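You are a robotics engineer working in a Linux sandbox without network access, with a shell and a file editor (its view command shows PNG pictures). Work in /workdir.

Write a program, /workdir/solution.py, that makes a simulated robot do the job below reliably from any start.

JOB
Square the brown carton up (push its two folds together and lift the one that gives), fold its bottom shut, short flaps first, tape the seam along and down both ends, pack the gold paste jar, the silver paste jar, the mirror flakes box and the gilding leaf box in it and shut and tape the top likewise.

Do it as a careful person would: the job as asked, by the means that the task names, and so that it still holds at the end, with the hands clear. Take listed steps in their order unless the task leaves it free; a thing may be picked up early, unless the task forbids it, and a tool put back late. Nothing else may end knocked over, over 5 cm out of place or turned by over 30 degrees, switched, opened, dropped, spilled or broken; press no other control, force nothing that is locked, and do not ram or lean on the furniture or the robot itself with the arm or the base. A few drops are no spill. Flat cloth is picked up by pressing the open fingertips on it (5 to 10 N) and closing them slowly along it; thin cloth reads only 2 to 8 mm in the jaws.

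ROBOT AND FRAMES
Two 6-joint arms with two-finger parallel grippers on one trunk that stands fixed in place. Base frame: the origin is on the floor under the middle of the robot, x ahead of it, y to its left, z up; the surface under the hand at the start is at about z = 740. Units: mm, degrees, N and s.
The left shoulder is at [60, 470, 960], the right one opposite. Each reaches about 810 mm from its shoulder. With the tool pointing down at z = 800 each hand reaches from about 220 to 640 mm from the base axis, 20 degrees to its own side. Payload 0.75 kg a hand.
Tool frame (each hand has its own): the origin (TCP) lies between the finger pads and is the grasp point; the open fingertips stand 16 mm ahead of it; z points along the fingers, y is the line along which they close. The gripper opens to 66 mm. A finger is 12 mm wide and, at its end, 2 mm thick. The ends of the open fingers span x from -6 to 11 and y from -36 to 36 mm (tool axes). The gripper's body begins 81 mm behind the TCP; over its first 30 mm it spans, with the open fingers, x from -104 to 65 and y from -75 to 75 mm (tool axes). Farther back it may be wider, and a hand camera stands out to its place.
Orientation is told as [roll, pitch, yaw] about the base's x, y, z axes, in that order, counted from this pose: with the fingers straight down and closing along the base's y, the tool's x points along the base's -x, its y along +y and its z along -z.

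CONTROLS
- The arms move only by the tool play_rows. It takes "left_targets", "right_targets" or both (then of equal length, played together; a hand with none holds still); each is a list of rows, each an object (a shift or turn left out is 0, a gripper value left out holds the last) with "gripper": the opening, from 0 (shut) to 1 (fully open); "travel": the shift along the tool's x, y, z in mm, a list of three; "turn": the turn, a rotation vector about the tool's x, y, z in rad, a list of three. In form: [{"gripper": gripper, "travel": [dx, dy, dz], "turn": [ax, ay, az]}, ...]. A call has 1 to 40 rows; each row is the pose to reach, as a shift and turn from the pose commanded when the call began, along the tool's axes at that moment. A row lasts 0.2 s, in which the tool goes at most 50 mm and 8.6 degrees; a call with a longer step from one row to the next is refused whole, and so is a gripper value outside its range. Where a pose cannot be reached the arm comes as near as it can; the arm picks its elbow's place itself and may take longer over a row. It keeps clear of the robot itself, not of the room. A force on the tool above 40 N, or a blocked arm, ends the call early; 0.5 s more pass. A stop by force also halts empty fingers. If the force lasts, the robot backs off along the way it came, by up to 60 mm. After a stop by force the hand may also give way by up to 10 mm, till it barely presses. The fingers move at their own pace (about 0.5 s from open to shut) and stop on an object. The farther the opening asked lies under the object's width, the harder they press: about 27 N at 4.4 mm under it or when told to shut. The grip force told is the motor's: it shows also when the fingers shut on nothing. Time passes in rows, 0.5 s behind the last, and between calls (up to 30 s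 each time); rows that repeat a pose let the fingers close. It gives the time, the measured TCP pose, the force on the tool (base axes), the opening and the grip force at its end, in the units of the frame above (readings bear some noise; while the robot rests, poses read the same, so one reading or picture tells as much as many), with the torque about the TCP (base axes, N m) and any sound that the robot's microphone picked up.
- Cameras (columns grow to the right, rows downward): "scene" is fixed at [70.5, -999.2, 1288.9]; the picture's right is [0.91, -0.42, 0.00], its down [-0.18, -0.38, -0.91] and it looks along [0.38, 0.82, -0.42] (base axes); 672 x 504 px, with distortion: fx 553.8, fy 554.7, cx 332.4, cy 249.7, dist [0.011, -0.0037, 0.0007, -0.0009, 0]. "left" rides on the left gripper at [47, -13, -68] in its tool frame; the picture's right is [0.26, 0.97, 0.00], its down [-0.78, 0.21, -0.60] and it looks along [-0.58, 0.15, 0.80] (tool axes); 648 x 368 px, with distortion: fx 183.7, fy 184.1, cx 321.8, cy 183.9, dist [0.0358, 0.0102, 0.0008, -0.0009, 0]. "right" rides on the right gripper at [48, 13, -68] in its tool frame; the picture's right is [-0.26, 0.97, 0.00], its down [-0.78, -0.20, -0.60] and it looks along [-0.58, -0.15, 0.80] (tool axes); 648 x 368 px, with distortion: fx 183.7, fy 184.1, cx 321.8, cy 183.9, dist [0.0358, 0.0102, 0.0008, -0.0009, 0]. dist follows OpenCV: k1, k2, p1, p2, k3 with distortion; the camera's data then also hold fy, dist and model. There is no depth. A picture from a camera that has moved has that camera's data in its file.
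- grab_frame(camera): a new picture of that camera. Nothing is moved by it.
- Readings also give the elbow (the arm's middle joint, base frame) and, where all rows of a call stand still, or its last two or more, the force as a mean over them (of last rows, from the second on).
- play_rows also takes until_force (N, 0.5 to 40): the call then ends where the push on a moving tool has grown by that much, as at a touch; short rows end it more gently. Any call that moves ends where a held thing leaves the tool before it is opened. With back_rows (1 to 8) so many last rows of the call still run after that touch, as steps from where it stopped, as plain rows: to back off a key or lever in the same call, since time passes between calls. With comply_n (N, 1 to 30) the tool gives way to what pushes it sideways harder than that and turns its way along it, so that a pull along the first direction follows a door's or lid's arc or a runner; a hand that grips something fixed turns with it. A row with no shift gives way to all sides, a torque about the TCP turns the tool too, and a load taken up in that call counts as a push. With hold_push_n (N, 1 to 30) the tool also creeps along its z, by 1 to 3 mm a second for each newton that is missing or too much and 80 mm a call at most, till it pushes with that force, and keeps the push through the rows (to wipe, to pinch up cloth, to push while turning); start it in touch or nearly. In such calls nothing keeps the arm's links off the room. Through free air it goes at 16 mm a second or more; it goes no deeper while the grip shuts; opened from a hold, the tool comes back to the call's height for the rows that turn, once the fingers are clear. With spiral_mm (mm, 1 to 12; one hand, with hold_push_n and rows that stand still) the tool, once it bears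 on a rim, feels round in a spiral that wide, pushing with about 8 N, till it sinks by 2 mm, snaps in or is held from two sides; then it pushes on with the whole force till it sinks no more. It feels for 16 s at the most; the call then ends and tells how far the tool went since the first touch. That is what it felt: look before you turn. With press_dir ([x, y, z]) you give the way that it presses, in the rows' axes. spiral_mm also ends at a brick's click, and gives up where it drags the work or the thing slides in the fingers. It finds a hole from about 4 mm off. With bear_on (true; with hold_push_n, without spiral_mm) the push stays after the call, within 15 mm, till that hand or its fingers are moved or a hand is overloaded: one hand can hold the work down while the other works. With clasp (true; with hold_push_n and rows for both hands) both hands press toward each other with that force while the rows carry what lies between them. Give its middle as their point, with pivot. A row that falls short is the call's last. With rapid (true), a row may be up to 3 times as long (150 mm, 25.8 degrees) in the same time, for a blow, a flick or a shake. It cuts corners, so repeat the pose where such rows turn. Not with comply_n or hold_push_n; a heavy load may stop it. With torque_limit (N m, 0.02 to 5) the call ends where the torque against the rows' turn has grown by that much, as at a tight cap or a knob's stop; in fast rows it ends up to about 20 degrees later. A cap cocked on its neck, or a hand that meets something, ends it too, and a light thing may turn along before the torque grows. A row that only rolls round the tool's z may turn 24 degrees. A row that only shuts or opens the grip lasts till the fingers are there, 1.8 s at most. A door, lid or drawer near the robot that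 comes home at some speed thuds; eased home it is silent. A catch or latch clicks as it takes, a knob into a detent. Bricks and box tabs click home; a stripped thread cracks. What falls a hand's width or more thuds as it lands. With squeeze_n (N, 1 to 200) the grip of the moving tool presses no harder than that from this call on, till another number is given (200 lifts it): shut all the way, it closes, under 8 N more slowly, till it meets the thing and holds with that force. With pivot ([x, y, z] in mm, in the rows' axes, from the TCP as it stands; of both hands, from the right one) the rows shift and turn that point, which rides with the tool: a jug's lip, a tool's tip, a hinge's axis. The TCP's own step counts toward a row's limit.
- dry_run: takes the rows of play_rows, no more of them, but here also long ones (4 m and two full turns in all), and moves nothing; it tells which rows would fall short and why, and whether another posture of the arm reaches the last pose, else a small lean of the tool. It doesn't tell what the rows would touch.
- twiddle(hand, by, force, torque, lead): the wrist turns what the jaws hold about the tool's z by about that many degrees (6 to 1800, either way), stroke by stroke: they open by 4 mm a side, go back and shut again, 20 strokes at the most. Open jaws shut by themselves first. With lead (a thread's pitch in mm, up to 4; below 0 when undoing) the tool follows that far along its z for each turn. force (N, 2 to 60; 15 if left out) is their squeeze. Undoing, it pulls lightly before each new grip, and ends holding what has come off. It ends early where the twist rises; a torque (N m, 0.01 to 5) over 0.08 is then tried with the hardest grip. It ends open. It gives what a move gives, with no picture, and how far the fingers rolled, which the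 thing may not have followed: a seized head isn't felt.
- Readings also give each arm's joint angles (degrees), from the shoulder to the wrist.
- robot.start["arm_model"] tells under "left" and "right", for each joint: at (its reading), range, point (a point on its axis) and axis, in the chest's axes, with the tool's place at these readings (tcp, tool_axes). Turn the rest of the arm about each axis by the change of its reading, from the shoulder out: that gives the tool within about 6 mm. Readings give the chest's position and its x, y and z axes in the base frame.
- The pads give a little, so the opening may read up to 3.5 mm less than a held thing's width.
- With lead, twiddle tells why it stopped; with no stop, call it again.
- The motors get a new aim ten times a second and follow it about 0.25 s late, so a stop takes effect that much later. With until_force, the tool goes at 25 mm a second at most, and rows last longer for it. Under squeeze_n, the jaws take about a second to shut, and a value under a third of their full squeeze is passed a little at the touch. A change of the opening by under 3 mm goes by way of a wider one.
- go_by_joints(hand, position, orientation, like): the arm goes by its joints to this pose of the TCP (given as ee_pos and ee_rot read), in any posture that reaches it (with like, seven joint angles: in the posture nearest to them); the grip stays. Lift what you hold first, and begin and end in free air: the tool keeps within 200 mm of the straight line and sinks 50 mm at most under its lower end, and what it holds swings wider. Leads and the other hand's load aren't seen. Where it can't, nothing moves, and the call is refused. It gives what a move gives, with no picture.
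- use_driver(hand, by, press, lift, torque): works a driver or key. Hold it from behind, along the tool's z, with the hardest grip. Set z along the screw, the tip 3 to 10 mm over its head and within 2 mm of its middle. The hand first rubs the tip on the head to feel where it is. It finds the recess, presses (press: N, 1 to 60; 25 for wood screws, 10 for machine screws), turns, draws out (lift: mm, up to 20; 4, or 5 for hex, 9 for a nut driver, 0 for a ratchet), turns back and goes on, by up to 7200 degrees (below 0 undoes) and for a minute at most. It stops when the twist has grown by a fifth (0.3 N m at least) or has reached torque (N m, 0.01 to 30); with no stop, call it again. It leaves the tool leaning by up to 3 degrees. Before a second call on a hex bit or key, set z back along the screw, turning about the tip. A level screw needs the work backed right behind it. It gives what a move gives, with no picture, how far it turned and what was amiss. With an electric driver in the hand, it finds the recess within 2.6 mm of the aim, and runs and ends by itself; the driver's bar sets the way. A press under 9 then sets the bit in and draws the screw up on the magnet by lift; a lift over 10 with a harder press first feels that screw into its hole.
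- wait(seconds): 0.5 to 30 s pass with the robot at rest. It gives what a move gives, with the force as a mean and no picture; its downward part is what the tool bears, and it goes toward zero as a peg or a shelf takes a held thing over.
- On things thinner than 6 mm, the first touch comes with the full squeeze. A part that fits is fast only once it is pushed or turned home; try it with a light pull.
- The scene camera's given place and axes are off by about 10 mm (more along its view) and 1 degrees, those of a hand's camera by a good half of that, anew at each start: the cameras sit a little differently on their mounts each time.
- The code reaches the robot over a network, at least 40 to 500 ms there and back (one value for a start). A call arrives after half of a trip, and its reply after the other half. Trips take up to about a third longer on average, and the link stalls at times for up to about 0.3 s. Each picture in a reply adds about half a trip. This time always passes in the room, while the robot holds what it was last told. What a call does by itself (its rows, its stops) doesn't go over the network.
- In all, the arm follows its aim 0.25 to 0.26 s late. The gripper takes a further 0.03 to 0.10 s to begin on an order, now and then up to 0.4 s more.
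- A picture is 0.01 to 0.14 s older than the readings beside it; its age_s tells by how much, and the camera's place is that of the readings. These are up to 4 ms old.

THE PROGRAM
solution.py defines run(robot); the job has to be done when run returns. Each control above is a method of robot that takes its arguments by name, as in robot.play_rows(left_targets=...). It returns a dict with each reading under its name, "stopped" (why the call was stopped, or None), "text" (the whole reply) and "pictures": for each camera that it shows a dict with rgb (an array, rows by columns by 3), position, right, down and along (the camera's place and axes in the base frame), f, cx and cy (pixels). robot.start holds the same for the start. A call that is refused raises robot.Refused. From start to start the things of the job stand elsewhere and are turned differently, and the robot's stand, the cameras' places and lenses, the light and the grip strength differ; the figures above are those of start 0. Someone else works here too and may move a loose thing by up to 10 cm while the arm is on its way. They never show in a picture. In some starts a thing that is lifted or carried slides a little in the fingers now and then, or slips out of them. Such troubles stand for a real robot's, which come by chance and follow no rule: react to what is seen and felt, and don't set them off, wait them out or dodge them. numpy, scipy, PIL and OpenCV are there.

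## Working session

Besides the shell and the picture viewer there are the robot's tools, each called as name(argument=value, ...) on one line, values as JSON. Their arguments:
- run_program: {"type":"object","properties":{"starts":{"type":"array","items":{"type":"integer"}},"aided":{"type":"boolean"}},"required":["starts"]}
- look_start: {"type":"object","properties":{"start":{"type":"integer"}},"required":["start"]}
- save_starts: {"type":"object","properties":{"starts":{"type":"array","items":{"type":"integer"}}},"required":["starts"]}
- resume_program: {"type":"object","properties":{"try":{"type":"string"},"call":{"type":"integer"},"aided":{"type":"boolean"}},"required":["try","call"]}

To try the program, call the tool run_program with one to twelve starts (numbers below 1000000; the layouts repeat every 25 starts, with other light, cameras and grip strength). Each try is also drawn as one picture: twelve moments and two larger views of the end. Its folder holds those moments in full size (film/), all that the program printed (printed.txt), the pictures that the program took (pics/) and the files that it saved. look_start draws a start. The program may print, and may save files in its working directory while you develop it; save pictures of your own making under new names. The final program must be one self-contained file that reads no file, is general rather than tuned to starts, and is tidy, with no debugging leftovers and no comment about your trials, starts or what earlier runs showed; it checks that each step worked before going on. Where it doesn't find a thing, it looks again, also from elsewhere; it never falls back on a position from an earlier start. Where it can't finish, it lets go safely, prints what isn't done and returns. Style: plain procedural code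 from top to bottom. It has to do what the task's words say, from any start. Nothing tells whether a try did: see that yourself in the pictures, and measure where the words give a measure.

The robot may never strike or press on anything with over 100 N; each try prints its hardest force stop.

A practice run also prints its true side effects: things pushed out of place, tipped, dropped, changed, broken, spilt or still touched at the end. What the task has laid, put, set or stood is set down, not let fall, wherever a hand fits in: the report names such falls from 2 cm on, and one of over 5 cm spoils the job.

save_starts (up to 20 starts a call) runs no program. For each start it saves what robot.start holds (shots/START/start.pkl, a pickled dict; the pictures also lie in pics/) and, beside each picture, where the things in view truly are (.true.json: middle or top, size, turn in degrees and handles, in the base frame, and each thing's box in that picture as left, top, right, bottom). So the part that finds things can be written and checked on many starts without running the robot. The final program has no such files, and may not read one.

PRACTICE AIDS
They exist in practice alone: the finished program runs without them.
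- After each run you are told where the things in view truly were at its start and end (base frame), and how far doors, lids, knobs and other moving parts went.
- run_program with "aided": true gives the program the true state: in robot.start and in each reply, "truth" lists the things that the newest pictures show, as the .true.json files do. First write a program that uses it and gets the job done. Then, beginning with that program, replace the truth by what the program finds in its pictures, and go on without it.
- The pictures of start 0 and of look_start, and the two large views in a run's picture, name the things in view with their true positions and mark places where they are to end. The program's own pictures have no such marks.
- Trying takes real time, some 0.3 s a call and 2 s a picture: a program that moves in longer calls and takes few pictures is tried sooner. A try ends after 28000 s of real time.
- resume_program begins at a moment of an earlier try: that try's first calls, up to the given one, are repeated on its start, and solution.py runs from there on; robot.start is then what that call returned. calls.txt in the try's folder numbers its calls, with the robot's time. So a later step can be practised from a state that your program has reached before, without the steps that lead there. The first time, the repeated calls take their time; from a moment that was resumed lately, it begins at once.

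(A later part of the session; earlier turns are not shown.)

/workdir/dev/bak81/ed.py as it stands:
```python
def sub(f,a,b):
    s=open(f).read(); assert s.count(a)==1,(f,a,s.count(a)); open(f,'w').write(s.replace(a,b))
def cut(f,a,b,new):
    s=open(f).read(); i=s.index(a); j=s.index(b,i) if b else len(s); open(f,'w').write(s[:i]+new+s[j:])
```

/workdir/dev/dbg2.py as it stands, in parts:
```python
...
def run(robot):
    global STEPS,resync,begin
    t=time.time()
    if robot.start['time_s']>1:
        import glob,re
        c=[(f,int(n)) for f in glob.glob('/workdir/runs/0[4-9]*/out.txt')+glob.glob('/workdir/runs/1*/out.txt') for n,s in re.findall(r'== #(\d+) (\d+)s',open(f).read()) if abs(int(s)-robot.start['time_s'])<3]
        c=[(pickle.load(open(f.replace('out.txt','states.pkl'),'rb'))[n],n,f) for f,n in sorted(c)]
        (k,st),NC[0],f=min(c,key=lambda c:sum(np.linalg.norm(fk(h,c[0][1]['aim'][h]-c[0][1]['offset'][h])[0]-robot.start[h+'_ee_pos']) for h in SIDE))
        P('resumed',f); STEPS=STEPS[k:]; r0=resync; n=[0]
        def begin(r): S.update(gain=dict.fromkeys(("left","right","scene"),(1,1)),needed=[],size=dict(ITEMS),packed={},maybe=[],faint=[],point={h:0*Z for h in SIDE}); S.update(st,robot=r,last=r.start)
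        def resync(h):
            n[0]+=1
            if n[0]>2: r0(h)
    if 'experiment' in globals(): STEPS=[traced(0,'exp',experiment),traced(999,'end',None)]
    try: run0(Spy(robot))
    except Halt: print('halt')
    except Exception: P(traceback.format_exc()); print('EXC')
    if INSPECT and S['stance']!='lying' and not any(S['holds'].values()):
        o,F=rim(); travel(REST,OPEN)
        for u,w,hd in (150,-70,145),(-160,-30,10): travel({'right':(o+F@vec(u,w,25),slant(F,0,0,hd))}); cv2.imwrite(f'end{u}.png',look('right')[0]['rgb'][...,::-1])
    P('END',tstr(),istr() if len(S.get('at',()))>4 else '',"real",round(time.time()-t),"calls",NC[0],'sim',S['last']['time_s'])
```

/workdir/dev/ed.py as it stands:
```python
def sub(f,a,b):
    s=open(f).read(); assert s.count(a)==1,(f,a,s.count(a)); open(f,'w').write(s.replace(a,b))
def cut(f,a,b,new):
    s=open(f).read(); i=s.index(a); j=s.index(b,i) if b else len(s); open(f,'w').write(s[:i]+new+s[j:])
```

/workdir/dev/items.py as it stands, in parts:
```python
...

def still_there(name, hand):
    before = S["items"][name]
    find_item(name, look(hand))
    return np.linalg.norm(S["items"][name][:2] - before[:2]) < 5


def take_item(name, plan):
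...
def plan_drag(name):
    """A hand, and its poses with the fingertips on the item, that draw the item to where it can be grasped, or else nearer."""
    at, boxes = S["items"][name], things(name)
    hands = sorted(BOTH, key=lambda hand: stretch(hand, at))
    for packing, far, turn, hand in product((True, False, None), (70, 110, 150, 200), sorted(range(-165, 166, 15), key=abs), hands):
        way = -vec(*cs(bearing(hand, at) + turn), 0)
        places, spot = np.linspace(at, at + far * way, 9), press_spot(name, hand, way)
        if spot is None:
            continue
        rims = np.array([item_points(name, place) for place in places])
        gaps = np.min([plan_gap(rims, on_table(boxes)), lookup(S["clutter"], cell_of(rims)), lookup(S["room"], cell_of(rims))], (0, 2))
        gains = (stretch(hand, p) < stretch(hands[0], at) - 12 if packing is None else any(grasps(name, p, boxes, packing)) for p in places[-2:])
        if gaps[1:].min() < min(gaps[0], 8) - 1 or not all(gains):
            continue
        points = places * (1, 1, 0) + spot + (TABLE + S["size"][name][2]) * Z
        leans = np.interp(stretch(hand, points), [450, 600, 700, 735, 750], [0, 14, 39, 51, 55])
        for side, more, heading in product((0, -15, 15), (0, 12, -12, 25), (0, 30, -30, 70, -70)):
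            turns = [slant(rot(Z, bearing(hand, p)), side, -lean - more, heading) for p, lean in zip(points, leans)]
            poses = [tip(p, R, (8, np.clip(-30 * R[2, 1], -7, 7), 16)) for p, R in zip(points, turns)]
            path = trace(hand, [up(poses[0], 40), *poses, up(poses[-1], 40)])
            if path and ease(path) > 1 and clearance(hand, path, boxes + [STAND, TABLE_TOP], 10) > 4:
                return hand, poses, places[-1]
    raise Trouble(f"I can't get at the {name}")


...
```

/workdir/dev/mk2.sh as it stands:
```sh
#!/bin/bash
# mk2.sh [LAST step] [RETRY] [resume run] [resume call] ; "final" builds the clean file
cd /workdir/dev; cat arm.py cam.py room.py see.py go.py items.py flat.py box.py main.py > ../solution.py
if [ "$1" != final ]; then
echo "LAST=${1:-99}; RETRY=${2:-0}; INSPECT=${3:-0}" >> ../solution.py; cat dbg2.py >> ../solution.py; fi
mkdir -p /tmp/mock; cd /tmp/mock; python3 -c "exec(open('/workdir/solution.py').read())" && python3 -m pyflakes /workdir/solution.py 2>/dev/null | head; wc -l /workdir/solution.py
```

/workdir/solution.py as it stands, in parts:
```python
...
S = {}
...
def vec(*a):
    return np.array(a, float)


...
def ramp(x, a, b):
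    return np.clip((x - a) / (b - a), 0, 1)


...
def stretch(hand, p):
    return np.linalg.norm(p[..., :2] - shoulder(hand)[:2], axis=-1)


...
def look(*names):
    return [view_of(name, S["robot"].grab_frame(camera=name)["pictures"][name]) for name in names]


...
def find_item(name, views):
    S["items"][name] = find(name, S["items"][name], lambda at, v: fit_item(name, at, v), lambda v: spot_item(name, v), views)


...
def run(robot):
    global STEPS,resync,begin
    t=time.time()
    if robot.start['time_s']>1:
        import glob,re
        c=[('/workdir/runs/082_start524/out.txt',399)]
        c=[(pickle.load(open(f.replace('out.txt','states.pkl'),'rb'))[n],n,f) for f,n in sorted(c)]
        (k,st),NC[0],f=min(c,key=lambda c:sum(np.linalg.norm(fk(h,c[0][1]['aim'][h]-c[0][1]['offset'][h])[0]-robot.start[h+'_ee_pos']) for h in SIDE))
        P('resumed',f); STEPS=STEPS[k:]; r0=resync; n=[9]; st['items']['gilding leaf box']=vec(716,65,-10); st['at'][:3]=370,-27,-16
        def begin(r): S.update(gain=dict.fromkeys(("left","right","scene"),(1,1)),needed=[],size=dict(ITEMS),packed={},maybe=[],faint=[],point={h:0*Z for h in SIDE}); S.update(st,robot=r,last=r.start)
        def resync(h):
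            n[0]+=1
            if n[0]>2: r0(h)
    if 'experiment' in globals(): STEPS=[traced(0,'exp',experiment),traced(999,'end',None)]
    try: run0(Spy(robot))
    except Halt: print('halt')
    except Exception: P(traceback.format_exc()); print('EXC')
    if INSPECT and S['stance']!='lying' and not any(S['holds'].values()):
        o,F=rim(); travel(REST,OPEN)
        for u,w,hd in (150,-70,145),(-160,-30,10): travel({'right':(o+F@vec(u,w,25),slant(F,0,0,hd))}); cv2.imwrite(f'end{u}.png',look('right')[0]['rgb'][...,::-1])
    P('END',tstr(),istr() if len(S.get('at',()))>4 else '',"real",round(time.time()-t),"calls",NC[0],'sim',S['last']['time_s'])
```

```bash
cd /workdir/dev && python3 - <<'E'
exec(open('ed.py').read())
sub('items.py','''def still_there(name, hand):
    before = S["items"][name]
    find_item(name, look(hand))
    return np.linalg.norm(S["items"][name][:2] - before[:2]) < 5
''','''def still_there(name, hand):
    """A last look from close by. A stretched arm looks flat along the table and judges the distance poorly."""
    before = S["items"][name]
    find_item(name, look(hand))
    return np.linalg.norm(S["items"][name][:2] - before[:2]) < 5 + 15 * ramp(stretch(hand, before), 735, 760)
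''')
sub('items.py','''                return hand, poses, places[-1]
    raise Trouble''','''                return hand, poses, places[-1]
    find_item(name, [])
    raise Trouble''')
E
./mk2.sh 10 1 0 && python3 - <<'E'
s=open('/workdir/solution.py').read()
a=s.index("        c=[(f,int(n)) for f in glob"); b=s.index("\n",a)
s=s[:a]+"        c=[('/workdir/runs/082_start524/out.txt',399)]"+s[b:]
s=s.replace("r0=resync; n=[0]","r0=resync; n=[9]; st['items']['gilding leaf box']=vec(634,88,-10); st['at'][:3]=370,-27,-16")
open('/workdir/solution.py','w').write(s)
E
```

```text
2310 /workdir/solution.py
```

resume_program(try="081_start524", call=365, aided=true)

```text
start 524: the program ran to its end; ended at 1683 s after 421 calls; force stops 0; side effects: none; picture: runs/084_start524/film.png
truly, at the start (base frame, mm): brown carton middle [484.0, -133.0, 742.0], turned -78.0 degrees; gold paste jar middle [410.0, 146.0, 758.0], turned 35.0 degrees; brown carton inside top [445.0, -142.0, 813.0], turned -78.0 degrees; silver paste jar middle [496.0, 236.0, 758.0], turned -112.0 degrees; mirror flakes box middle [504.0, 99.0, 757.0], turned -111.0 degrees; gilding leaf box middle [636.0, 88.0, 754.0], turned -11.0 degrees; brown carton left bottom flap middle [402.0, -120.0, 748.0], turned to 0.0 degrees (shut 90.0, open 0.0); brown carton front bottom flap middle [405.0, -151.0, 742.0], turned to 0.0 degrees (shut 90.0, open 0.0); brown carton back bottom flap middle [435.0, -287.0, 751.0], turned to 0.0 degrees (shut 90.0, open 0.0); brown carton left wall middle [478.0, -104.0, 748.0], turned to 2.0 degrees (shut 90.0, open 0.0); brown carton back wall middle [514.0, -270.0, 751.0], turned to 178.0 degrees (shut 90.0, open 0.0); brown carton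 left top flap middle [553.0, -87.0, 748.0], turned to 0.0 degrees (shut 90.0, open 0.0); brown carton front top flap middle [563.0, -115.0, 742.0], turned to 0.0 degrees (shut 90.0, open 0.0); brown carton back top flap middle [594.0, -252.0, 751.0], turned to 0.0 degrees (shut 90.0, open 0.0)
truly, at the end (base frame, mm): brown carton middle [390.0, 42.0, 787.0], turned -16.0 degrees; gold paste jar middle [428.0, -85.0, 765.0], turned -16.0 degrees; brown carton inside top [370.0, -27.0, 748.0], turned -16.0 degrees; silver paste jar middle [445.0, -27.0, 765.0], turned 170.0 degrees; mirror flakes box middle [303.0, -26.0, 764.0], turned -101.0 degrees; gilding leaf box middle [724.0, 68.0, 754.0], turned -20.0 degrees; brown carton back top flap middle [343.0, -125.0, 853.0], turned to -55.7 degrees (shut 90.0, open 0.0); brown carton front top flap middle [398.0, 68.0, 856.0], turned to -50.1 degrees (shut 90.0, open 0.0); brown carton back wall middle [351.0, -97.0, 787.0], turned to 90.8 degrees (shut 90.0, open 0.0); brown carton right top flap middle [468.0, -56.0, 865.0], turned to -0.0 degrees (shut 90.0, open 0.0); red tape gun middle [536.0, -522.0, 769.0], turned 22.0 degrees; brown carton left top flap middle [273.0, 1.0, 865.0], turned to -0.0 degrees (shut 90.0, open 0.0); brown carton back bottom flap middle [361.0, -62.0, 742.0], turned to 90.0 degrees (shut 90.0, open 0.0); brown carton right wall middle [468.0, -56.0, 787.0], turned to 89.2 degrees (shut 90.0, open 0.0); brown carton left wall middle [273.0, 1.0, 787.0], turned to 89.2 degrees (shut 90.0, open 0.0); brown carton right bottom flap middle [434.0, -46.0, 746.0], turned to 89.8 degrees (shut 90.0, open 0.0)
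truly, parts that move: brown carton left bottom flap turns from 90 (shut) to 0 (open) degrees: 0 at the start, 0 to 89.8 on the way, 89.8 at the end; brown carton front bottom flap turns from 90 (shut) to 0 (open) degrees: 0 at the start, 0 to 90.2 on the way, 90.2 at the end; brown carton back bottom flap turns from 90 (shut) to 0 (open) degrees: 0 at the start, 0 to 90 on the way, 90 at the end; brown carton left wall turns from 90 (shut) to 0 (open) degrees: 2 at the start, 2 to 89.2 on the way, 89.2 at the end; brown carton back wall turns from 90 (shut) to 0 (open) degrees: 178 at the start, 90.8 to 178 on the way, 90.8 at the end; brown carton left top flap turns from 90 (shut) to 0 (open) degrees: 0 at the start, 0 to 0 on the way, -0 at the end; brown carton front top flap turns from 90 (shut) to 0 (open) degrees: 0 at the start, -50.1 to 0 on the way, -50.1 at the end; brown carton back top flap turns from 90 (shut) to 0 (open) degrees: 0 at the start, -55.7 to 0 on the way, -55.7 at the end
Stopped: I can't get at the gilding leaf box. Not done: pack the gilding leaf box, fold the top shut, tape the top.
```

```bash
cd /workdir/dev; grep -v "find_carton" ../runs/084_start524/out.txt | cut -c1-200 | head -24; grep "drag:" ../runs/084_start524/trace.txt | cut -c1-90
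```

```text
resumed /workdir/runs/082_start524/out.txt
== #401 767s pack the gilding leaf box C[368 -30 -16 89 47 0] B:90,,90,90 T:-0,-0,-50,-56 gol[71 -39 -68]t0 sil[71 21 -68]t0 mir[-65 -18 -69]t0
  #403 gil pack>take>put_>take>find:1026 [630 80 -8] moved[-4 -8 2] sh0.37 err[-82 14 1]
  #405 gil pack>take>put_>take>find:1026 [635 91 -24] moved[1 3 -14] sh0.12 err[-77 26 -14]
  #409 gil pack>take>put_>take>find:1026 [634 88 -10] moved[0 0 0] sh0.00 err[-78 24 0]
  #413 gil pack>take>put_>take>find:1026 [657 80 -17] moved[23 -8 -7] sh0.21 err[-55 16 -7]
  #413 gil pack>take>put_>take>find:1033 [715 63 173] moved[0 0 0] sh0.66 err[2 -1 2]
  #415 gil pack>take>put_>take>drag>find:1026 [727 60 175] moved[12 -4 2] sh0.50 err[14 -4 5]
  #424 gil pack>take>put_>take>drag>find:1026 [639 144 173] moved[0 0 0] sh0.00 err[-73 79 2]
  #428 gil pack>take>put_>take>drag>find:1026 [631 85 168] moved[-8 -59 -5] sh0.11 err[-81 21 -3]
  #428 gil pack>take>put_>take>drag>find:1033 [714 61 170] moved[0 0 0] sh0.53 err[2 -3 0]
  #430 gil pack>take>put_>take>drag>find:1026 [727 60 175] moved[13 -1 5] sh0.52 err[14 -4 5]
  #438 gil pack>take>put_>take>drag>find:1026 [639 142 170] moved[0 0 0] sh0.00 err[-73 76 0]
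  #442 gil pack>take>put_>take>drag>find:1026 [631 84 168] moved[-8 -57 -2] sh0.12 err[-82 19 -3]
  #442 gil pack>take>put_>take>drag>find:1033 [715 61 170] moved[0 0 0] sh0.54 err[2 -4 0]
  #444 gil pack>take>put_>take>drag>find:1026 [726 61 175] moved[11 -1 5] sh0.54 err[14 -5 4]
  #452 gil pack>take>put_>take>drag>find:1026 [640 142 170] moved[0 0 0] sh0.00 err[-73 76 0]
  #456 gil pack>take>put_>take>drag>find:1026 [653 81 161] moved[13 -61 -9] sh0.13 err[-59 15 -9]
  #456 gil pack>take>put_>take>drag>find:1033 [714 61 170] moved[0 0 0] sh0.60 err[2 -4 0]
  #458 gil pack>take>put_>take>drag>find:1026 [728 61 175] moved[14 -1 5] sh0.52 err[15 -4 5]
  #465 gil pack>take>put_>take>drag>find:1026 [633 196 170] moved[-10 2 -1] sh0.03 err[-79 130 0]
  #469 gil pack>take>put_>take>drag>find:1026 [620 231 180] moved[-24 37 10] sh0.08 err[-92 166 10]
  #469 gil pack>take>put_>take>drag>find:1033 [714 58 170] moved[0 0 0] sh0.55 err[2 -7 0]
TROUBLE Trouble('there is no room to put the gilding leaf box aside') [('pack', 2096), ('take_item', 1163), ('plan', 2084), ('put_aside', 1307), ('take_item', 1163), ('plan', 1304)]
#414 796s pack>take>put_>take>drag:1233 L[690 81 823]e[2 1 0]F[-11 9 2]w65.9 q45 R[312 -37
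#416 798s pack>take>put_>take>drag:1235 L[689 80 822]e[1 0 -2]F[10 -7 -1]w65.9 q45 C[368 -
#417 800s pack>take>put_>take>drag:1235 L[689 80 794]e[1 0 0]F[-12 9 5]w10.2 q44 C[368 -30
#418 801s pack>take>put_>take>drag:1236 L[689 80 791]e[1 0 -3]F[11 -9 -3]w10.2 q44 C[368 -
#419 803s pack>take>put_>take>drag:1236 L[690 79 789]e[2 -1 5]F[-5 4 8]w10.2 q44 C[368 -30
#420 809s pack>take>put_>take>drag:1237 L[617 157 774]e[-3 2 -12]F[13 -8 -5]w10.2 q55 C[36
#421 810s pack>take>put_>take>drag:1238 L[617 158 772]e[-3 2 -14]F[11 -6 -2]w10.2 q55 C[36
#422 812s pack>take>put_>take>drag:1238 L[621 156 800]e[1 0 0]F[-3 2 -4]w10.2 q55 C[368 -3
#423 813s pack>take>put_>take>drag:1239 L[621 155 836]e[1 0 1]F[0 0 -4]w65.8 q53 C[368 -30
#429 829s pack>take>put_>take>drag:1233 L[689 80 822]e[0 0 -2]F[-4 3 3]w65.8 q45 R[311 -36
#431 832s pack>take>put_>take>drag:1235 L[689 80 793]e[0 0 -1]F[-13 9 4]w9.8 q44 C[368 -30
#432 833s pack>take>put_>take>drag:1236 L[689 79 793]e[0 0 0]F[-5 3 1]w9.8 q44 C[368 -30 -
#433 835s pack>take>put_>take>drag:1236 L[690 79 789]e[1 -1 5]F[-6 5 8]w9.8 q44 C[368 -30 
#434 841s pack>take>put_>take>drag:1237 L[617 157 772]e[-4 2 -14]F[13 -8 -5]w9.8 q56 C[368
#435 842s pack>take>put_>take>drag:1238 L[617 158 772]e[-4 2 -14]F[4 -2 -1]w9.8 q56 C[368 
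#436 844s pack>take>put_>take>drag:1238 L[621 156 802]e[0 1 1]F[1 -3 -4]w9.8 q56 C[368 -30
#437 845s pack>take>put_>take>drag:1239 L[620 156 836]e[-2 1 0]F[0 0 -5]w65.7 q55 C[368 -3
#443 861s pack>take>put_>take>drag:1233 L[690 82 825]e[0 2 1]F[4 -2 3]w65.7 q46 R[312 -371
#445 864s pack>take>put_>take>drag:1235 L[690 82 794]e[0 2 0]F[-12 8 4]w9.8 q44 C[368 -30 
#446 865s pack>take>put_>take>drag:1236 L[690 82 793]e[1 2 0]F[11 -8 -3]w9.8 q45 C[368 -30
#447 867s pack>take>put_>take>drag:1236 L[691 80 789]e[1 0 5]F[-10 8 8]w9.8 q44 C[368 -30 
#448 873s pack>take>put_>take>drag:1237 L[617 157 771]e[-5 1 -15]F[9 -6 -5]w9.8 q55 C[368 
#449 874s pack>take>put_>take>drag:1238 L[618 156 772]e[-4 1 -14]F[9 -6 -2]w9.8 q55 C[368 
#450 876s pack>take>put_>take>drag:1238 L[622 157 801]e[0 2 0]F[-3 1 -5]w9.8 q55 C[368 -30
#451 877s pack>take>put_>take>drag:1239 L[623 157 838]e[1 2 2]F[-3 1 -4]w65.7 q54 C[368 -3
#457 892s pack>take>put_>take>drag:1233 L[682 74 822]e[0 0 -2]F[-4 3 2]w65.7 q45 R[310 -36
#459 894s pack>take>put_>take>drag:1235 L[682 72 799]e[1 -1 5]F[-2 2 3]w9.7 q45 C[368 -30 
#460 896s pack>take>put_>take>drag:1236 L[684 72 789]e[3 -2 5]F[-11 8 8]w9.7 q44 C[368 -30
#461 902s pack>take>put_>take>drag:1237 L[615 202 773]e[-5 1 -13]F[13 -7 -4]w9.7 q57 C[368
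#462 904s pack>take>put_>take>drag:1238 L[615 203 772]e[-5 2 -14]F[11 -6 -2]w9.7 q58 C[368
#463 905s pack>take>put_>take>drag:1238 L[621 200 801]e[1 -1 1]F[-3 1 -5]w9.7 q55 C[368 -3
#464 907s pack>take>put_>take>drag:1239 L[621 200 836]e[1 -1 1]F[-2 0 -4]w65.7 q54 C[368 -
#477 935s pack>take>drag:1233 L[681 71 823]e[-1 0 -1]F[-11 9 4]w65.7 q46 R[310 -369 1030]e
#479 937s pack>take>drag:1235 L[682 70 826]e[1 0 2]F[-8 6 1]w65.7 q46 C[368 -30 -16 89 47 
#480 939s pack>take>drag:1235 L[683 71 796]e[1 1 2]F[-6 4 3]w10.1 q45 C[368 -30 -16 89 47 
#481 941s pack>take>drag:1236 L[683 71 789]e[2 0 5]F[-1 0 7]w10.1 q45 C[368 -30 -16 89 47 
#482 947s pack>take>drag:1237 L[615 201 772]e[-5 3 -14]F[10 -4 -4]w10.1 q57 C[368 -30 -16 
#483 948s pack>take>drag:1238 L[616 201 773]e[-4 3 -13]F[8 -4 -2]w10.1 q57 C[368 -30 -16 8
#484 950s pack>take>drag:1238 L[620 199 802]e[0 1 1]F[-1 1 -4]w10.1 q57 C[368 -30 -16 89 4
#485 951s pack>take>drag:1239 L[620 199 835]e[0 1 0]F[-2 1 -4]w65.9 q55 C[368 -30 -16 89 4
#491 967s pack>take>drag:1233 L[679 71 826]e[-2 0 2]F[-12 9 3]w65.9 q47 R[311 -368 1031]e[
#493 969s pack>take>drag:1235 L[680 70 828]e[-2 -1 4]F[-9 7 1]w65.9 q47 C[368 -30 -16 89 4
#494 971s pack>take>drag:1235 L[680 69 794]e[-1 -2 0]F[-13 8 4]w10.4 q45 C[368 -30 -16 89 
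#495 972s pack>take>drag:1236 L[681 69 795]e[0 -2 1]F[-6 4 0]w10.4 q45 C[368 -30 -16 89 47
#496 974s pack>take>drag:1236 L[681 69 789]e[0 -2 5]F[-12 10 8]w10.4 q44 C[368 -30 -16 89 
#497 975s pack>take>drag:1237 L[681 68 789]e[0 -2 5]F[-2 2 6]w10.4 q44 C[368 -30 -16 89 47
#498 981s pack>take>drag:1237 L[616 199 772]e[-4 1 -14]F[11 -7 -5]w10.4 q57 C[368 -30 -16 
#499 982s pack>take>drag:1238 L[617 200 772]e[-3 2 -13]F[10 -6 -2]w10.4 q57 C[368 -30 -16 
#500 984s pack>take>drag:1238 L[620 198 800]e[0 1 0]F[-2 2 -4]w10.4 q56 C[368 -30 -16 89 4
#501 986s pack>take>drag:1239 L[619 199 836]e[-1 1 0]F[-2 1 -4]w65.9 q56 C[368 -30 -16 89 
#507 1002s pack>take>drag:1233 L[678 71 821]e[-3 0 -3]F[-10 7 3]w65.9 q47 R[312 -368 1028]
#509 1004s pack>take>drag:1235 L[679 70 793]e[-2 -1 -1]F[-12 10 3]w10.4 q46 C[368 -30 -16 
#510 1006s pack>take>drag:1236 L[679 70 792]e[-2 -1 -2]F[-4 4 -1]w10.4 q45 C[368 -30 -16 8
#511 1008s pack>take>drag:1236 L[681 68 789]e[0 -3 5]F[-6 3 8]w10.4 q44 C[368 -30 -16 89 4
#512 1013s pack>take>drag:1237 L[616 199 771]e[-4 1 -15]F[10 -5 -4]w10.4 q57 C[368 -30 -16
#513 1015s pack>take>drag:1238 L[615 199 771]e[-5 1 -15]F[-5 4 -1]w10.4 q57 C[368 -30 -16 
#514 1016s pack>take>drag:1238 L[620 197 800]e[1 -1 -1]F[-2 2 -4]w10.4 q56 C[368 -30 -16 8
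#515 1018s pack>take>drag:1239 L[619 197 835]e[0 -1 -1]F[-2 1 -4]w65.9 q55 C[368 -30 -16 8
#521 1034s pack>take>drag:1233 L[682 70 824]e[1 -1 1]F[-10 8 4]w65.9 q45 R[312 -368 1030]e
#523 1036s pack>take>drag:1235 L[683 70 801]e[2 -2 7]F[3 -1 2]w10.4 q45 C[368 -30 -16 89 4
#524 1038s pack>take>drag:1236 L[681 70 789]e[1 -1 5]F[-8 7 7]w10.4 q45 C[368 -30 -16 89 4
#525 1045s pack>take>drag:1237 L[615 200 773]e[-5 1 -13]F[6 -3 -5]w10.4 q57 C[368 -30 -16 
#526 1046s pack>take>drag:1238 L[621 197 804]e[1 -2 3]F[6 -2 -4]w10.4 q56 C[368 -30 -16 89
#527 1048s pack>take>drag:1239 L[620 197 837]e[0 -1 1]F[-1 0 -5]w65.9 q54 C[368 -30 -16 89
#540 1076s pack>take>drag:1233 L[680 73 822]e[-1 2 -2]F[-12 8 3]w65.9 q47 R[311 -371 1031]
#542 1079s pack>take>drag:1235 L[681 73 822]e[0 2 -1]F[-5 4 -1]w65.9 q46 C[368 -30 -16 89 
#543 1080s pack>take>drag:1235 L[682 73 794]e[1 2 0]F[-13 10 3]w9.7 q46 C[368 -30 -16 89 4
#544 1082s pack>take>drag:1236 L[682 73 794]e[1 2 0]F[1 0 -1]w9.7 q45 C[368 -30 -16 89 47 
#545 1083s pack>take>drag:1236 L[683 70 789]e[2 -1 5]F[-12 8 9]w9.7 q44 C[368 -30 -16 89 4
#546 1085s pack>take>drag:1237 L[683 70 789]e[2 -1 5]F[-3 3 5]w9.7 q44 C[368 -30 -16 89 47
#547 1091s pack>take>drag:1237 L[617 199 772]e[-3 2 -13]F[12 -8 -5]w9.7 q57 C[368 -30 -16 
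#548 1092s pack>take>drag:1238 L[616 201 772]e[-4 3 -14]F[10 -5 -1]w9.7 q57 C[368 -30 -16 
#549 1093s pack>take>drag:1238 L[620 198 802]e[0 0 1]F[0 -1 -5]w9.7 q57 C[368 -30 -16 89 4
#550 1095s pack>take>drag:1239 L[620 199 837]e[0 1 2]F[-1 1 -4]w65.9 q55 C[368 -30 -16 89 
#556 1109s pack>take>drag:1233 L[685 77 823]e[0 0 -1]F[-12 9 4]w65.9 q45 R[312 -369 1031]e
#558 1112s pack>take>drag:1235 L[686 77 824]e[1 -1 0]F[5 -3 -1]w65.9 q45 C[368 -30 -16 89 
#559 1113s pack>take>drag:1235 L[685 76 792]e[-1 -2 -1]F[-13 9 4]w10.1 q44 C[368 -30 -16 8
#560 1114s pack>take>drag:1236 L[685 76 793]e[0 -2 0]F[-6 2 0]w10.1 q44 C[368 -30 -16 89 4
#561 1116s pack>take>drag:1236 L[687 76 789]e[1 -2 5]F[-8 6 8]w10.1 q44 C[368 -30 -16 89 4
#562 1122s pack>take>drag:1237 L[614 154 772]e[-4 0 -14]F[13 -9 -4]w10.1 q56 C[368 -30 -16
#563 1123s pack>take>drag:1238 L[613 154 772]e[-5 1 -14]F[3 -3 -2]w10.1 q56 C[368 -30 -16 
#564 1125s pack>take>drag:1238 L[618 152 802]e[-1 -2 1]F[-2 1 -4]w10.1 q55 C[368 -30 -16 8
#565 1127s pack>take>drag:1239 L[618 153 837]e[0 -1 1]F[-2 1 -5]w65.7 q54 C[368 -30 -16 89
#571 1142s pack>take>drag:1233 L[681 68 825]e[0 -1 1]F[4 -4 2]w65.7 q45 R[309 -369 1031]e[
#573 1145s pack>take>drag:1235 L[680 68 795]e[-1 0 1]F[-11 9 4]w9.5 q45 C[368 -30 -16 89 4
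#574 1147s pack>take>drag:1236 L[680 68 795]e[0 -1 1]F[-7 5 1]w9.5 q45 C[368 -30 -16 89 47
#575 1149s pack>take>drag:1236 L[680 66 789]e[0 -3 5]F[-10 6 9]w9.5 q45 C[368 -30 -16 89 4
#576 1154s pack>take>drag:1237 L[614 196 772]e[-6 0 -13]F[14 -7 -4]w9.5 q58 C[368 -30 -16 
#577 1156s pack>take>drag:1238 L[613 198 772]e[-6 2 -13]F[-6 3 -1]w9.5 q58 C[368 -30 -16 8
#578 1157s pack>take>drag:1238 L[620 195 802]e[0 -1 1]F[-3 1 -5]w9.5 q55 C[368 -30 -16 89 
#579 1159s pack>take>drag:1239 L[620 195 836]e[0 -1 0]F[-3 2 -4]w65.9 q54 C[368 -30 -16 89
#585 1173s pack>take>drag:1233 L[684 73 824]e[1 0 0]F[-13 10 3]w65.9 q45 R[311 -369 1029]e
#587 1175s pack>take>drag:1235 L[685 73 825]e[1 0 1]F[-7 4 0]w65.9 q45 C[368 -30 -16 89 47
#588 1177s pack>take>drag:1235 L[683 72 793]e[0 -1 -1]F[-11 9 4]w10.2 q45 C[368 -30 -16 89
#589 1178s pack>take>drag:1236 L[684 72 794]e[0 -1 0]F[5 -3 -2]w10.2 q44 C[368 -30 -16 89 
#590 1180s pack>take>drag:1236 L[682 70 789]e[-1 -3 6]F[-11 8 9]w10.2 q45 C[368 -30 -16 89
#591 1186s pack>take>drag:1237 L[616 202 770]e[-7 2 -15]F[1 0 -4]w10.2 q57 C[368 -30 -16 8
#592 1188s pack>take>drag:1238 L[622 201 801]e[-1 0 0]F[-2 1 -5]w10.2 q57 C[368 -30 -16 89
#593 1189s pack>take>drag:1239 L[624 200 835]e[1 -1 -1]F[-2 1 -3]w65.9 q55 C[368 -30 -16 8
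#606 1216s pack>take>drag:1233 L[684 72 824]e[0 0 0]F[-13 9 3]w65.9 q45 R[312 -370 1030]e[
#608 1218s pack>take>drag:1235 L[685 72 825]e[1 -1 1]F[4 -1 -3]w65.9 q44 C[368 -30 -16 89 
#609 1220s pack>take>drag:1235 L[685 74 795]e[1 1 1]F[-13 9 5]w10.4 q44 C[368 -30 -16 89 4
#610 1221s pack>take>drag:1236 L[685 73 795]e[1 0 1]F[7 -5 -2]w10.4 q44 C[368 -30 -16 89 4
#611 1223s pack>take>drag:1236 L[685 73 789]e[1 0 5]F[-5 2 7]w10.4 q44 C[368 -30 -16 89 47
#612 1229s pack>take>drag:1237 L[618 203 771]e[-5 3 -15]F[7 -5 -4]w10.4 q57 C[368 -30 -16 
#613 1231s pack>take>drag:1238 L[623 200 802]e[0 0 1]F[-1 1 -4]w10.4 q56 C[368 -30 -16 89 
#614 1232s pack>take>drag:1239 L[624 200 836]e[1 0 0]F[-2 1 -4]w65.9 q55 C[368 -30 -16 89 
#624 1255s pack>take>drag:1233 L[690 83 825]e[0 0 1]F[-13 9 3]w65.9 q45 R[310 -368 1030]e[
#626 1257s pack>take>drag:1235 L[690 81 825]e[0 -1 2]F[-7 5 0]w65.9 q45 C[368 -30 -16 89 4
#627 1259s pack>take>drag:1235 L[691 83 794]e[1 0 0]F[-10 8 4]w10.4 q44 C[368 -30 -16 89 4
#628 1261s pack>take>drag:1236 L[691 82 789]e[1 0 5]F[-9 8 9]w10.4 q44 C[368 -30 -16 89 47
#629 1267s pack>take>drag:1237 L[618 159 772]e[-4 1 -14]F[13 -7 -4]w10.4 q56 C[368 -30 -16
#630 1268s pack>take>drag:1238 L[617 161 771]e[-5 2 -15]F[-5 2 -1]w10.4 q56 C[368 -30 -16 
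#631 1270s pack>take>drag:1238 L[622 158 801]e[0 0 1]F[-3 1 -4]w10.4 q55 C[368 -30 -16 89 
#632 1272s pack>take>drag:1239 L[622 159 837]e[0 0 1]F[-3 2 -4]w65.9 q54 C[368 -30 -16 89 
#642 1296s pack>take>drag:1233 L[530 164 1017]e[0 0 2]F[1 -1 0]w65.9 q49 C[368 -30 -16 89 
#643 1301s pack>take>drag:1233 L[684 76 828]e[0 -1 4]F[-2 2 2]w65.9 q46 R[311 -366 1027]e[
#645 1304s pack>take>drag:1235 L[683 78 794]e[-1 2 0]F[-12 8 4]w9.7 q46 C[368 -30 -16 89 4
#646 1305s pack>take>drag:1236 L[684 77 796]e[0 0 2]F[-9 6 0]w9.7 q45 C[368 -30 -16 89 47 
#647 1307s pack>take>drag:1236 L[685 76 789]e[1 0 5]F[-12 8 9]w9.7 q45 C[368 -30 -16 89 47
#648 1308s pack>take>drag:1237 L[685 76 789]e[1 0 5]F[-4 3 7]w9.7 q45 C[368 -30 -16 89 47 
#649 1314s pack>take>drag:1237 L[617 206 771]e[-6 3 -15]F[8 -4 -4]w9.7 q57 C[368 -30 -16 8
#650 1316s pack>take>drag:1238 L[623 204 802]e[0 0 2]F[-2 1 -5]w9.7 q56 C[368 -30 -16 89 4
#651 1317s pack>take>drag:1239 L[623 204 838]e[0 0 2]F[-1 1 -4]w65.9 q55 C[368 -30 -16 89 
#657 1331s pack>take>drag:1233 L[682 72 823]e[-2 -1 0]F[-12 10 4]w65.9 q46 R[312 -370 1031
#659 1333s pack>take>drag:1235 L[683 70 826]e[0 -2 2]F[-9 6 -1]w65.9 q45 C[368 -30 -16 89 
#660 1335s pack>take>drag:1235 L[682 72 794]e[-2 -1 1]F[-12 9 4]w10.4 q45 C[368 -30 -16 89
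#661 1336s pack>take>drag:1236 L[682 71 795]e[-1 -2 1]F[-7 6 0]w10.4 q45 C[368 -30 -16 89 
#662 1338s pack>take>drag:1236 L[684 70 789]e[0 -3 5]F[-10 8 9]w10.4 q44 C[368 -30 -16 89 
#663 1344s pack>take>drag:1237 L[620 201 773]e[-4 0 -12]F[13 -6 -4]w10.4 q57 C[368 -30 -16
#664 1345s pack>take>drag:1238 L[619 201 774]e[-4 1 -12]F[4 -1 -1]w10.4 q57 C[368 -30 -16 
#665 1347s pack>take>drag:1238 L[625 199 802]e[2 -1 1]F[1 0 -4]w10.4 q56 C[368 -30 -16 89 
#666 1349s pack>take>drag:1239 L[624 200 837]e[0 -1 1]F[-3 2 -3]w65.9 q55 C[368 -30 -16 89
#679 1375s pack>take>drag:1233 L[681 73 823]e[-2 0 -1]F[-12 8 3]w65.9 q47 R[312 -369 1029]
#681 1377s pack>take>drag:1235 L[683 73 824]e[-1 0 0]F[-1 0 0]w65.9 q46 C[368 -30 -16 89 4
#682 1379s pack>take>drag:1235 L[683 72 795]e[-1 -2 1]F[-12 8 4]w10.4 q45 C[368 -30 -16 89
#683 1380s pack>take>drag:1236 L[683 71 795]e[-1 -2 1]F[6 -4 -2]w10.4 q45 C[368 -30 -16 89
#684 1382s pack>take>drag:1236 L[684 72 789]e[1 -1 5]F[-8 6 9]w10.4 q45 C[368 -30 -16 89 4
#685 1388s pack>take>drag:1237 L[617 201 773]e[-5 0 -13]F[12 -7 -4]w10.4 q57 C[368 -30 -16
#686 1389s pack>take>drag:1238 L[618 201 773]e[-5 0 -13]F[12 -5 -2]w10.4 q57 C[368 -30 -16
#687 1391s pack>take>drag:1238 L[622 200 801]e[0 -1 0]F[-3 0 -4]w10.4 q56 C[368 -30 -16 89
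#688 1392s pack>take>drag:1239 L[623 200 836]e[0 -1 0]F[-3 2 -5]w65.9 q54 C[368 -30 -16 89
#694 1406s pack>take>drag:1233 L[684 73 828]e[0 0 4]F[-7 7 2]w65.9 q46 R[310 -366 1029]e[0
#696 1409s pack>take>drag:1235 L[684 73 794]e[0 0 0]F[-12 9 3]w9.7 q45 C[368 -30 -16 89 47
#697 1410s pack>take>drag:1236 L[684 73 795]e[1 0 2]F[3 -1 -1]w9.7 q44 C[368 -30 -16 89 47
#698 1412s pack>take>drag:1236 L[684 70 788]e[0 -3 5]F[-10 8 10]w9.7 q44 C[368 -30 -16 89 
#699 1418s pack>take>drag:1237 L[618 201 772]e[-5 1 -13]F[12 -6 -4]w9.7 q57 C[368 -30 -16 
#700 1419s pack>take>drag:1238 L[617 202 772]e[-6 1 -13]F[-6 2 -1]w9.7 q58 C[368 -30 -16 8
#701 1421s pack>take>drag:1238 L[623 199 802]e[0 -1 1]F[5 -3 -3]w9.7 q56 C[368 -30 -16 89 
#702 1422s pack>take>drag:1239 L[624 200 836]e[0 -1 0]F[-2 0 -4]w65.7 q55 C[368 -30 -16 89
#708 1436s pack>take>drag:1233 L[682 72 826]e[-1 -1 3]F[-7 6 2]w65.7 q46 R[312 -369 1029]e
#710 1439s pack>take>drag:1235 L[682 70 793]e[-1 -3 -1]F[-13 10 5]w9.7 q44 C[368 -30 -16 8
#711 1440s pack>take>drag:1236 L[683 71 793]e[-1 -2 0]F[8 -5 -1]w9.7 q44 C[368 -30 -16 89 
#712 1442s pack>take>drag:1236 L[684 70 789]e[1 -3 5]F[-11 9 8]w9.7 q44 C[368 -30 -16 89 4
#713 1443s pack>take>drag:1237 L[685 70 789]e[2 -3 5]F[9 -6 3]w9.7 q43 C[368 -30 -16 89 47
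#714 1449s pack>take>drag:1237 L[617 200 772]e[-5 0 -14]F[10 -5 -4]w9.7 q57 C[368 -30 -16 
#715 1450s pack>take>drag:1238 L[617 201 772]e[-5 0 -14]F[-4 2 -2]w9.7 q57 C[368 -30 -16 8
#716 1452s pack>take>drag:1238 L[624 198 803]e[1 -3 2]F[5 -2 -4]w9.7 q55 C[368 -30 -16 89 
#717 1453s pack>take>drag:1239 L[623 199 835]e[0 -2 -1]F[-2 1 -4]w65.7 q54 C[368 -30 -16 8
#723 1467s pack>take>drag:1233 L[682 74 826]e[-1 0 2]F[-11 8 3]w65.7 q46 R[312 -366 1030]e
#725 1469s pack>take>drag:1235 L[683 74 826]e[0 0 3]F[5 -2 -1]w65.7 q46 C[368 -30 -16 89 4
#726 1471s pack>take>drag:1235 L[682 71 797]e[-1 -3 3]F[-10 8 3]w9.2 q45 C[368 -30 -16 89 
#727 1473s pack>take>drag:1236 L[684 70 789]e[1 -3 5]F[-5 5 8]w9.2 q44 C[368 -30 -16 89 47
#728 1479s pack>take>drag:1237 L[618 201 771]e[-5 0 -15]F[6 -4 -4]w9.2 q57 C[368 -30 -16 8
#729 1480s pack>take>drag:1238 L[624 199 801]e[1 -2 0]F[-2 2 -4]w9.2 q55 C[368 -30 -16 89 
#730 1482s pack>take>drag:1239 L[624 198 836]e[1 -3 0]F[-2 1 -5]w65.9 q54 C[368 -30 -16 89
#747 1519s pack>take>drag:1233 L[691 85 824]e[1 -1 0]F[-11 8 3]w65.9 q45 R[312 -367 1029]e
#749 1521s pack>take>drag:1235 L[692 85 825]e[2 -1 1]F[3 -3 -2]w65.9 q45 C[368 -30 -16 89 
#750 1523s pack>take>drag:1235 L[691 86 794]e[1 1 0]F[-12 10 3]w10.1 q45 C[368 -30 -16 89 
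#751 1524s pack>take>drag:1236 L[691 85 796]e[1 -1 2]F[-10 6 1]w10.1 q45 C[368 -30 -16 89 
#752 1526s pack>take>drag:1236 L[692 84 789]e[3 -2 5]F[-11 7 10]w10.1 q44 C[368 -30 -16 89
#753 1532s pack>take>drag:1237 L[617 162 770]e[-5 1 -16]F[4 -2 -4]w10.1 q55 C[368 -30 -16 
#754 1534s pack>take>drag:1238 L[624 160 802]e[1 -2 1]F[4 -2 -3]w10.1 q55 C[368 -30 -16 89
#755 1536s pack>take>drag:1239 L[624 159 838]e[2 -2 2]F[3 -1 -4]w65.8 q53 C[368 -30 -16 89
#765 1559s pack>take>drag:1233 R[567 -101 1016]e[-3 2 1]F[-7 -2 -3]w65.7 q43 C[368 -30 -16
#766 1564s pack>take>drag:1233 L[685 78 824]e[0 -2 0]F[-11 7 3]w65.8 q46 R[309 -369 1030]e
#768 1567s pack>take>drag:1235 L[686 79 794]e[0 -1 0]F[-12 9 5]w9.4 q44 C[368 -30 -16 89 4
#769 1568s pack>take>drag:1236 L[686 77 796]e[0 -3 2]F[-6 6 0]w9.4 q44 C[368 -30 -16 89 47
#770 1570s pack>take>drag:1236 L[687 77 789]e[2 -3 5]F[-10 7 10]w9.4 q44 C[368 -30 -16 89 
#771 1576s pack>take>drag:1237 L[660 183 770]e[-5 -1 -16]F[14 -7 -5]w9.4 q53 C[368 -30 -16
#772 1577s pack>take>drag:1238 L[659 184 767]e[-7 1 -19]F[5 -2 -3]w9.4 q54 C[368 -30 -16 8
#773 1578s pack>take>drag:1238 L[662 182 798]e[-3 -1 -3]F[-2 2 -4]w9.4 q54 C[368 -30 -16 8
#774 1580s pack>take>drag:1239 L[665 181 838]e[0 -2 2]F[0 0 -5]w65.5 q52 C[368 -30 -16 89 
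#784 1605s pack>take>drag:1233 L[688 83 824]e[1 -2 0]F[-9 5 2]w65.5 q46 R[311 -367 1028]e[
#786 1608s pack>take>drag:1235 L[687 84 794]e[0 -1 0]F[-12 9 4]w9.5 q45 C[368 -30 -16 89 4
#787 1609s pack>take>drag:1236 L[688 83 794]e[0 -2 0]F[7 -5 -2]w9.5 q45 C[368 -30 -16 89 4
#788 1611s pack>take>drag:1236 L[688 83 789]e[1 -2 5]F[-11 6 9]w9.5 q45 C[368 -30 -16 89 4
#789 1616s pack>take>drag:1237 L[655 226 772]e[-4 0 -14]F[13 -5 -5]w9.5 q56 C[368 -30 -16 
#790 1618s pack>take>drag:1238 L[654 226 772]e[-5 0 -14]F[6 -4 -1]w9.5 q56 C[368 -30 -16 8
#791 1619s pack>take>drag:1238 L[658 226 801]e[-1 0 0]F[1 0 -3]w9.5 q56 C[368 -30 -16 89 4
#792 1621s pack>take>drag:1239 L[659 225 837]e[0 -1 1]F[-3 1 -4]w65.9 q53 C[368 -30 -16 89
#798 1635s pack>take>drag:1233 L[686 85 823]e[-2 -1 -1]F[-12 9 3]w65.9 q47 R[312 -367 1032
#800 1637s pack>take>drag:1235 L[687 84 824]e[-1 -2 0]F[-6 4 0]w65.9 q46 C[368 -30 -16 89 
#801 1639s pack>take>drag:1235 L[686 84 797]e[-2 -2 3]F[-4 3 4]w9.7 q46 C[368 -30 -16 89 4
#802 1641s pack>take>drag:1236 L[688 82 789]e[1 -4 5]F[-11 9 8]w9.7 q45 C[368 -30 -16 89 4
#803 1642s pack>take>drag:1237 L[688 82 789]e[0 -4 5]F[-3 1 6]w9.7 q45 C[368 -30 -16 89 47
#804 1648s pack>take>drag:1237 L[654 227 772]e[-5 -1 -14]F[13 -7 -4]w9.7 q56 C[368 -30 -16
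#805 1649s pack>take>drag:1238 L[653 227 772]e[-6 0 -14]F[4 -2 -2]w9.7 q56 C[368 -30 -16 8
#806 1651s pack>take>drag:1238 L[658 226 801]e[0 -1 0]F[1 -1 -4]w9.7 q55 C[368 -30 -16 89 
#807 1652s pack>take>drag:1239 L[657 227 836]e[-1 0 0]F[-3 2 -4]w65.9 q55 C[368 -30 -16 89
```

```bash
cd /workdir/dev && cp items.py items_far.txt && cp bak81/items.py items.py && ./mk2.sh final && cmp ../solution.py final_081.py && echo identical; grep -nE "#" ../solution.py | cut -c1-170; grep -niE "trial|start [0-9]|earlier|debug|truth|pickle|open\(" ../solution.py | head; for r in ../runs/081*; do echo $r $(grep -c . $r/calls.txt) joints: $(grep go_by $r/calls.txt | cut -d' ' -f1 | xargs); done; cut -d' ' -f4- ../runs/081*/calls.txt | sort | uniq -c; sed -n '/^def put_gun_back/,/^def [a-z_]*(.*):$/p' box.py | head -60
```

```text
2161 /workdir/solution.py
identical
19:# How far the servos give, in degrees per N m, and the dead band of their friction.
427:# How the tape gun can rest, as the height of its middle and its axes: on its side plate, plate up, or on edge in three ways.
1738:# Where tape isn't heard to take on an end wall, the next stroke goes so much farther to the side and presses so hard.
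768:    def trial():
777:    found, size = trial(), S["size"][name]
780:        tipped = trial()
../runs/081_start502 536 joints: 1 2 122 123
../runs/081_start505 531 joints: 1 2 116 117
../runs/081_start510 551 joints: 1 2 161 162
../runs/081_start512 559 joints: 1 2 133 134 136 137 160 161
../runs/081_start514 584 joints: 1 2 169 170 192 193
../runs/081_start520 554 joints: 1 2 159 160
../runs/081_start521 541 joints: 1 2 149 150
../runs/081_start522 601 joints: 1 2 142 143 164 165 276 277
../runs/081_start523 574 joints: 1 2 176 177 315 316
../runs/081_start524 405 joints: 1 2 107 108
     52 go_by_joints
   1527 grab_frame
   3789 play_rows
     68 wait
def put_gun_back():
    at = S["gun's place"]
    if width("right") > 12 and S["way down"]:
        lay_down(S["way down"])
    elif width("right") > 12:
        pose = nudge(gun_grasp(at), np.r_[2 * Z - rot(Z, at[2]) @ S["slid"], 0, 0, 0])
        if steps(aim("right"), pose, 140, 20) > 1:
            travel({"right": GUN_READY})
        travel({"right": up(pose, 62)})
        move({"right": up(pose, 35)}, mm=8)
        S["load"]["right"] = 0.2, S["load"]["right"][1]
        move({"right": pose}, mm=5)
    else:
        p, R = compose(aim("right"), GUN_HELD)
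        at = vec(p[0], p[1], np.degrees(np.arctan2(R[1, 0], R[0, 0])), 0)
    S["gun"], S["holds"]["right"], S["held"]["right"] = at, None, NOTHING
    S["load"]["right"], S["point"]["right"] = (0.0, np.zeros(3)), np.zeros(3)
    jaws("right", 0.8)
    lift_off(["right"], 62)
    find_gun(look("right"))


def roller_at(x, z, pitch, slack=0, aside=0):
```

```bash
cd /workdir/dev && for x in 522:250:305 523:295:335; do IFS=: read s a b <<< $x; sed -n "${a},${b}p" ../runs/081_start$s/calls.txt | awk '{printf "%s:%d:%s ",$1,$2,substr($4,1,2)}'; echo; ls ../runs/081_start$s/pics | grep png | sort -n | awk -F_ -v a=$a -v b=$((b+30)) '$1>=a&&$1<=b' | sed 's/.png//' | xargs; ls ../runs/081_start$s/film | xargs; done; for x in 505:480:531 522:548:601 510:518:551; do IFS=: read s a b <<< $x; sed -n "${a},${b}p" ../runs/081_start$s/calls.txt | awk '{printf "%d:%s ",$2,substr($4,1,2)}'; echo; done
```

```text
250:384:pl 251:385:pl 252:386:pl 253:387:pl 254:388:pl 255:390:pl 256:391:pl 257:392:pl 258:394:pl 259:395:pl 260:397:pl 261:397:pl 262:398:pl 263:400:pl 264:401:pl 265:402:pl 266:403:pl 267:404:pl 268:406:pl 269:407:pl 270:408:pl 271:411:pl 272:411:pl 273:416:pl 274:419:pl 275:426:pl 276:426:go 277:427:go 278:429:pl 279:431:pl 280:432:pl 281:433:pl 282:434:gr 283:437:pl 284:438:gr 285:438:gr 286:438:gr 287:443:pl 288:443:gr 289:443:gr 290:443:gr 291:444:pl 292:444:gr 293:444:gr 294:444:gr 295:451:pl 296:451:gr 297:452:pl 298:453:pl 299:453:gr 300:454:pl 301:454:pl 302:456:pl 303:457:pl 304:458:pl 305:460:pl 
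260_left 261_right 262_scene 312_right 314_right 315_left 316_scene 318_right 319_left 320_scene 322_right 323_left 324_scene 326_right 329_right
00_0s.png 01_103s.png 02_147s.png 03_233s.png 04_331s.png 05_445s.png 06_525s.png 07_620s.png 08_715s.png 09_798s.png 10_850s.png 11_937s.png
295:544:gr 296:547:pl 297:551:pl 298:554:wa 299:556:pl 300:558:pl 301:560:pl 302:561:gr 303:561:gr 304:561:gr 305:566:pl 306:566:gr 307:567:pl 308:569:pl 309:569:gr 310:571:pl 311:572:pl 312:573:pl 313:574:pl 314:577:pl 315:578:go 316:579:go 317:581:pl 318:583:pl 319:586:pl 320:586:gr 321:587:gr 322:587:gr 323:591:pl 324:591:gr 325:593:pl 326:594:gr 327:595:pl 328:596:pl 329:597:pl 330:598:gr 331:599:pl 332:600:pl 333:601:pl 334:603:pl 335:605:pl 
301_right 303_right 304_left 305_scene 307_left 308_right 309_scene 321_right 322_left 323_scene 325_left 326_right 327_scene 334_right 335_left 336_scene 338_left 341_left 352_right 353_left 354_scene 356_left 358_left 362_left
00_0s.png 01_97s.png 02_175s.png 03_252s.png 04_354s.png 05_487s.png 06_562s.png 07_735s.png 08_815s.png 09_886s.png 10_966s.png 11_1036s.png
789:gr 790:gr 793:pl 797:pl 801:pl 802:pl 803:pl 806:pl 808:pl 809:pl 811:pl 811:pl 813:pl 814:pl 815:pl 816:pl 818:pl 819:pl 820:pl 821:pl 822:pl 824:pl 825:pl 826:pl 828:pl 829:pl 830:pl 831:pl 832:pl 834:pl 835:pl 837:pl 837:pl 838:pl 840:pl 841:pl 842:pl 845:pl 846:pl 850:pl 855:pl 862:pl 863:pl 865:pl 866:pl 868:pl 868:gr 875:pl 876:gr 876:gr 876:gr 879:pl 
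849:pl 849:gr 849:gr 850:gr 853:pl 857:pl 861:pl 862:pl 863:pl 865:pl 867:pl 868:pl 870:pl 871:pl 872:pl 873:pl 874:pl 875:pl 877:pl 878:pl 879:pl 880:pl 881:pl 883:pl 883:pl 884:pl 886:pl 887:pl 889:pl 889:pl 890:pl 892:pl 893:pl 894:pl 895:pl 896:pl 898:pl 899:pl 900:pl 902:pl 903:pl 908:pl 912:pl 919:pl 920:pl 923:pl 924:pl 925:pl 925:gr 933:pl 933:gr 933:gr 933:gr 936:pl 
1046:pl 1046:gr 1047:gr 1048:gr 1051:pl 1056:pl 1060:pl 1061:pl 1063:pl 1066:pl 1068:pl 1069:pl 1072:pl 1073:pl 1074:pl 1076:pl 1077:pl 1079:pl 1080:pl 1083:pl 1085:pl 1090:pl 1094:pl 1102:pl 1104:pl 1106:pl 1108:pl 1109:pl 1110:gr 1117:pl 1117:gr 1118:gr 1118:gr 1122:pl 
```

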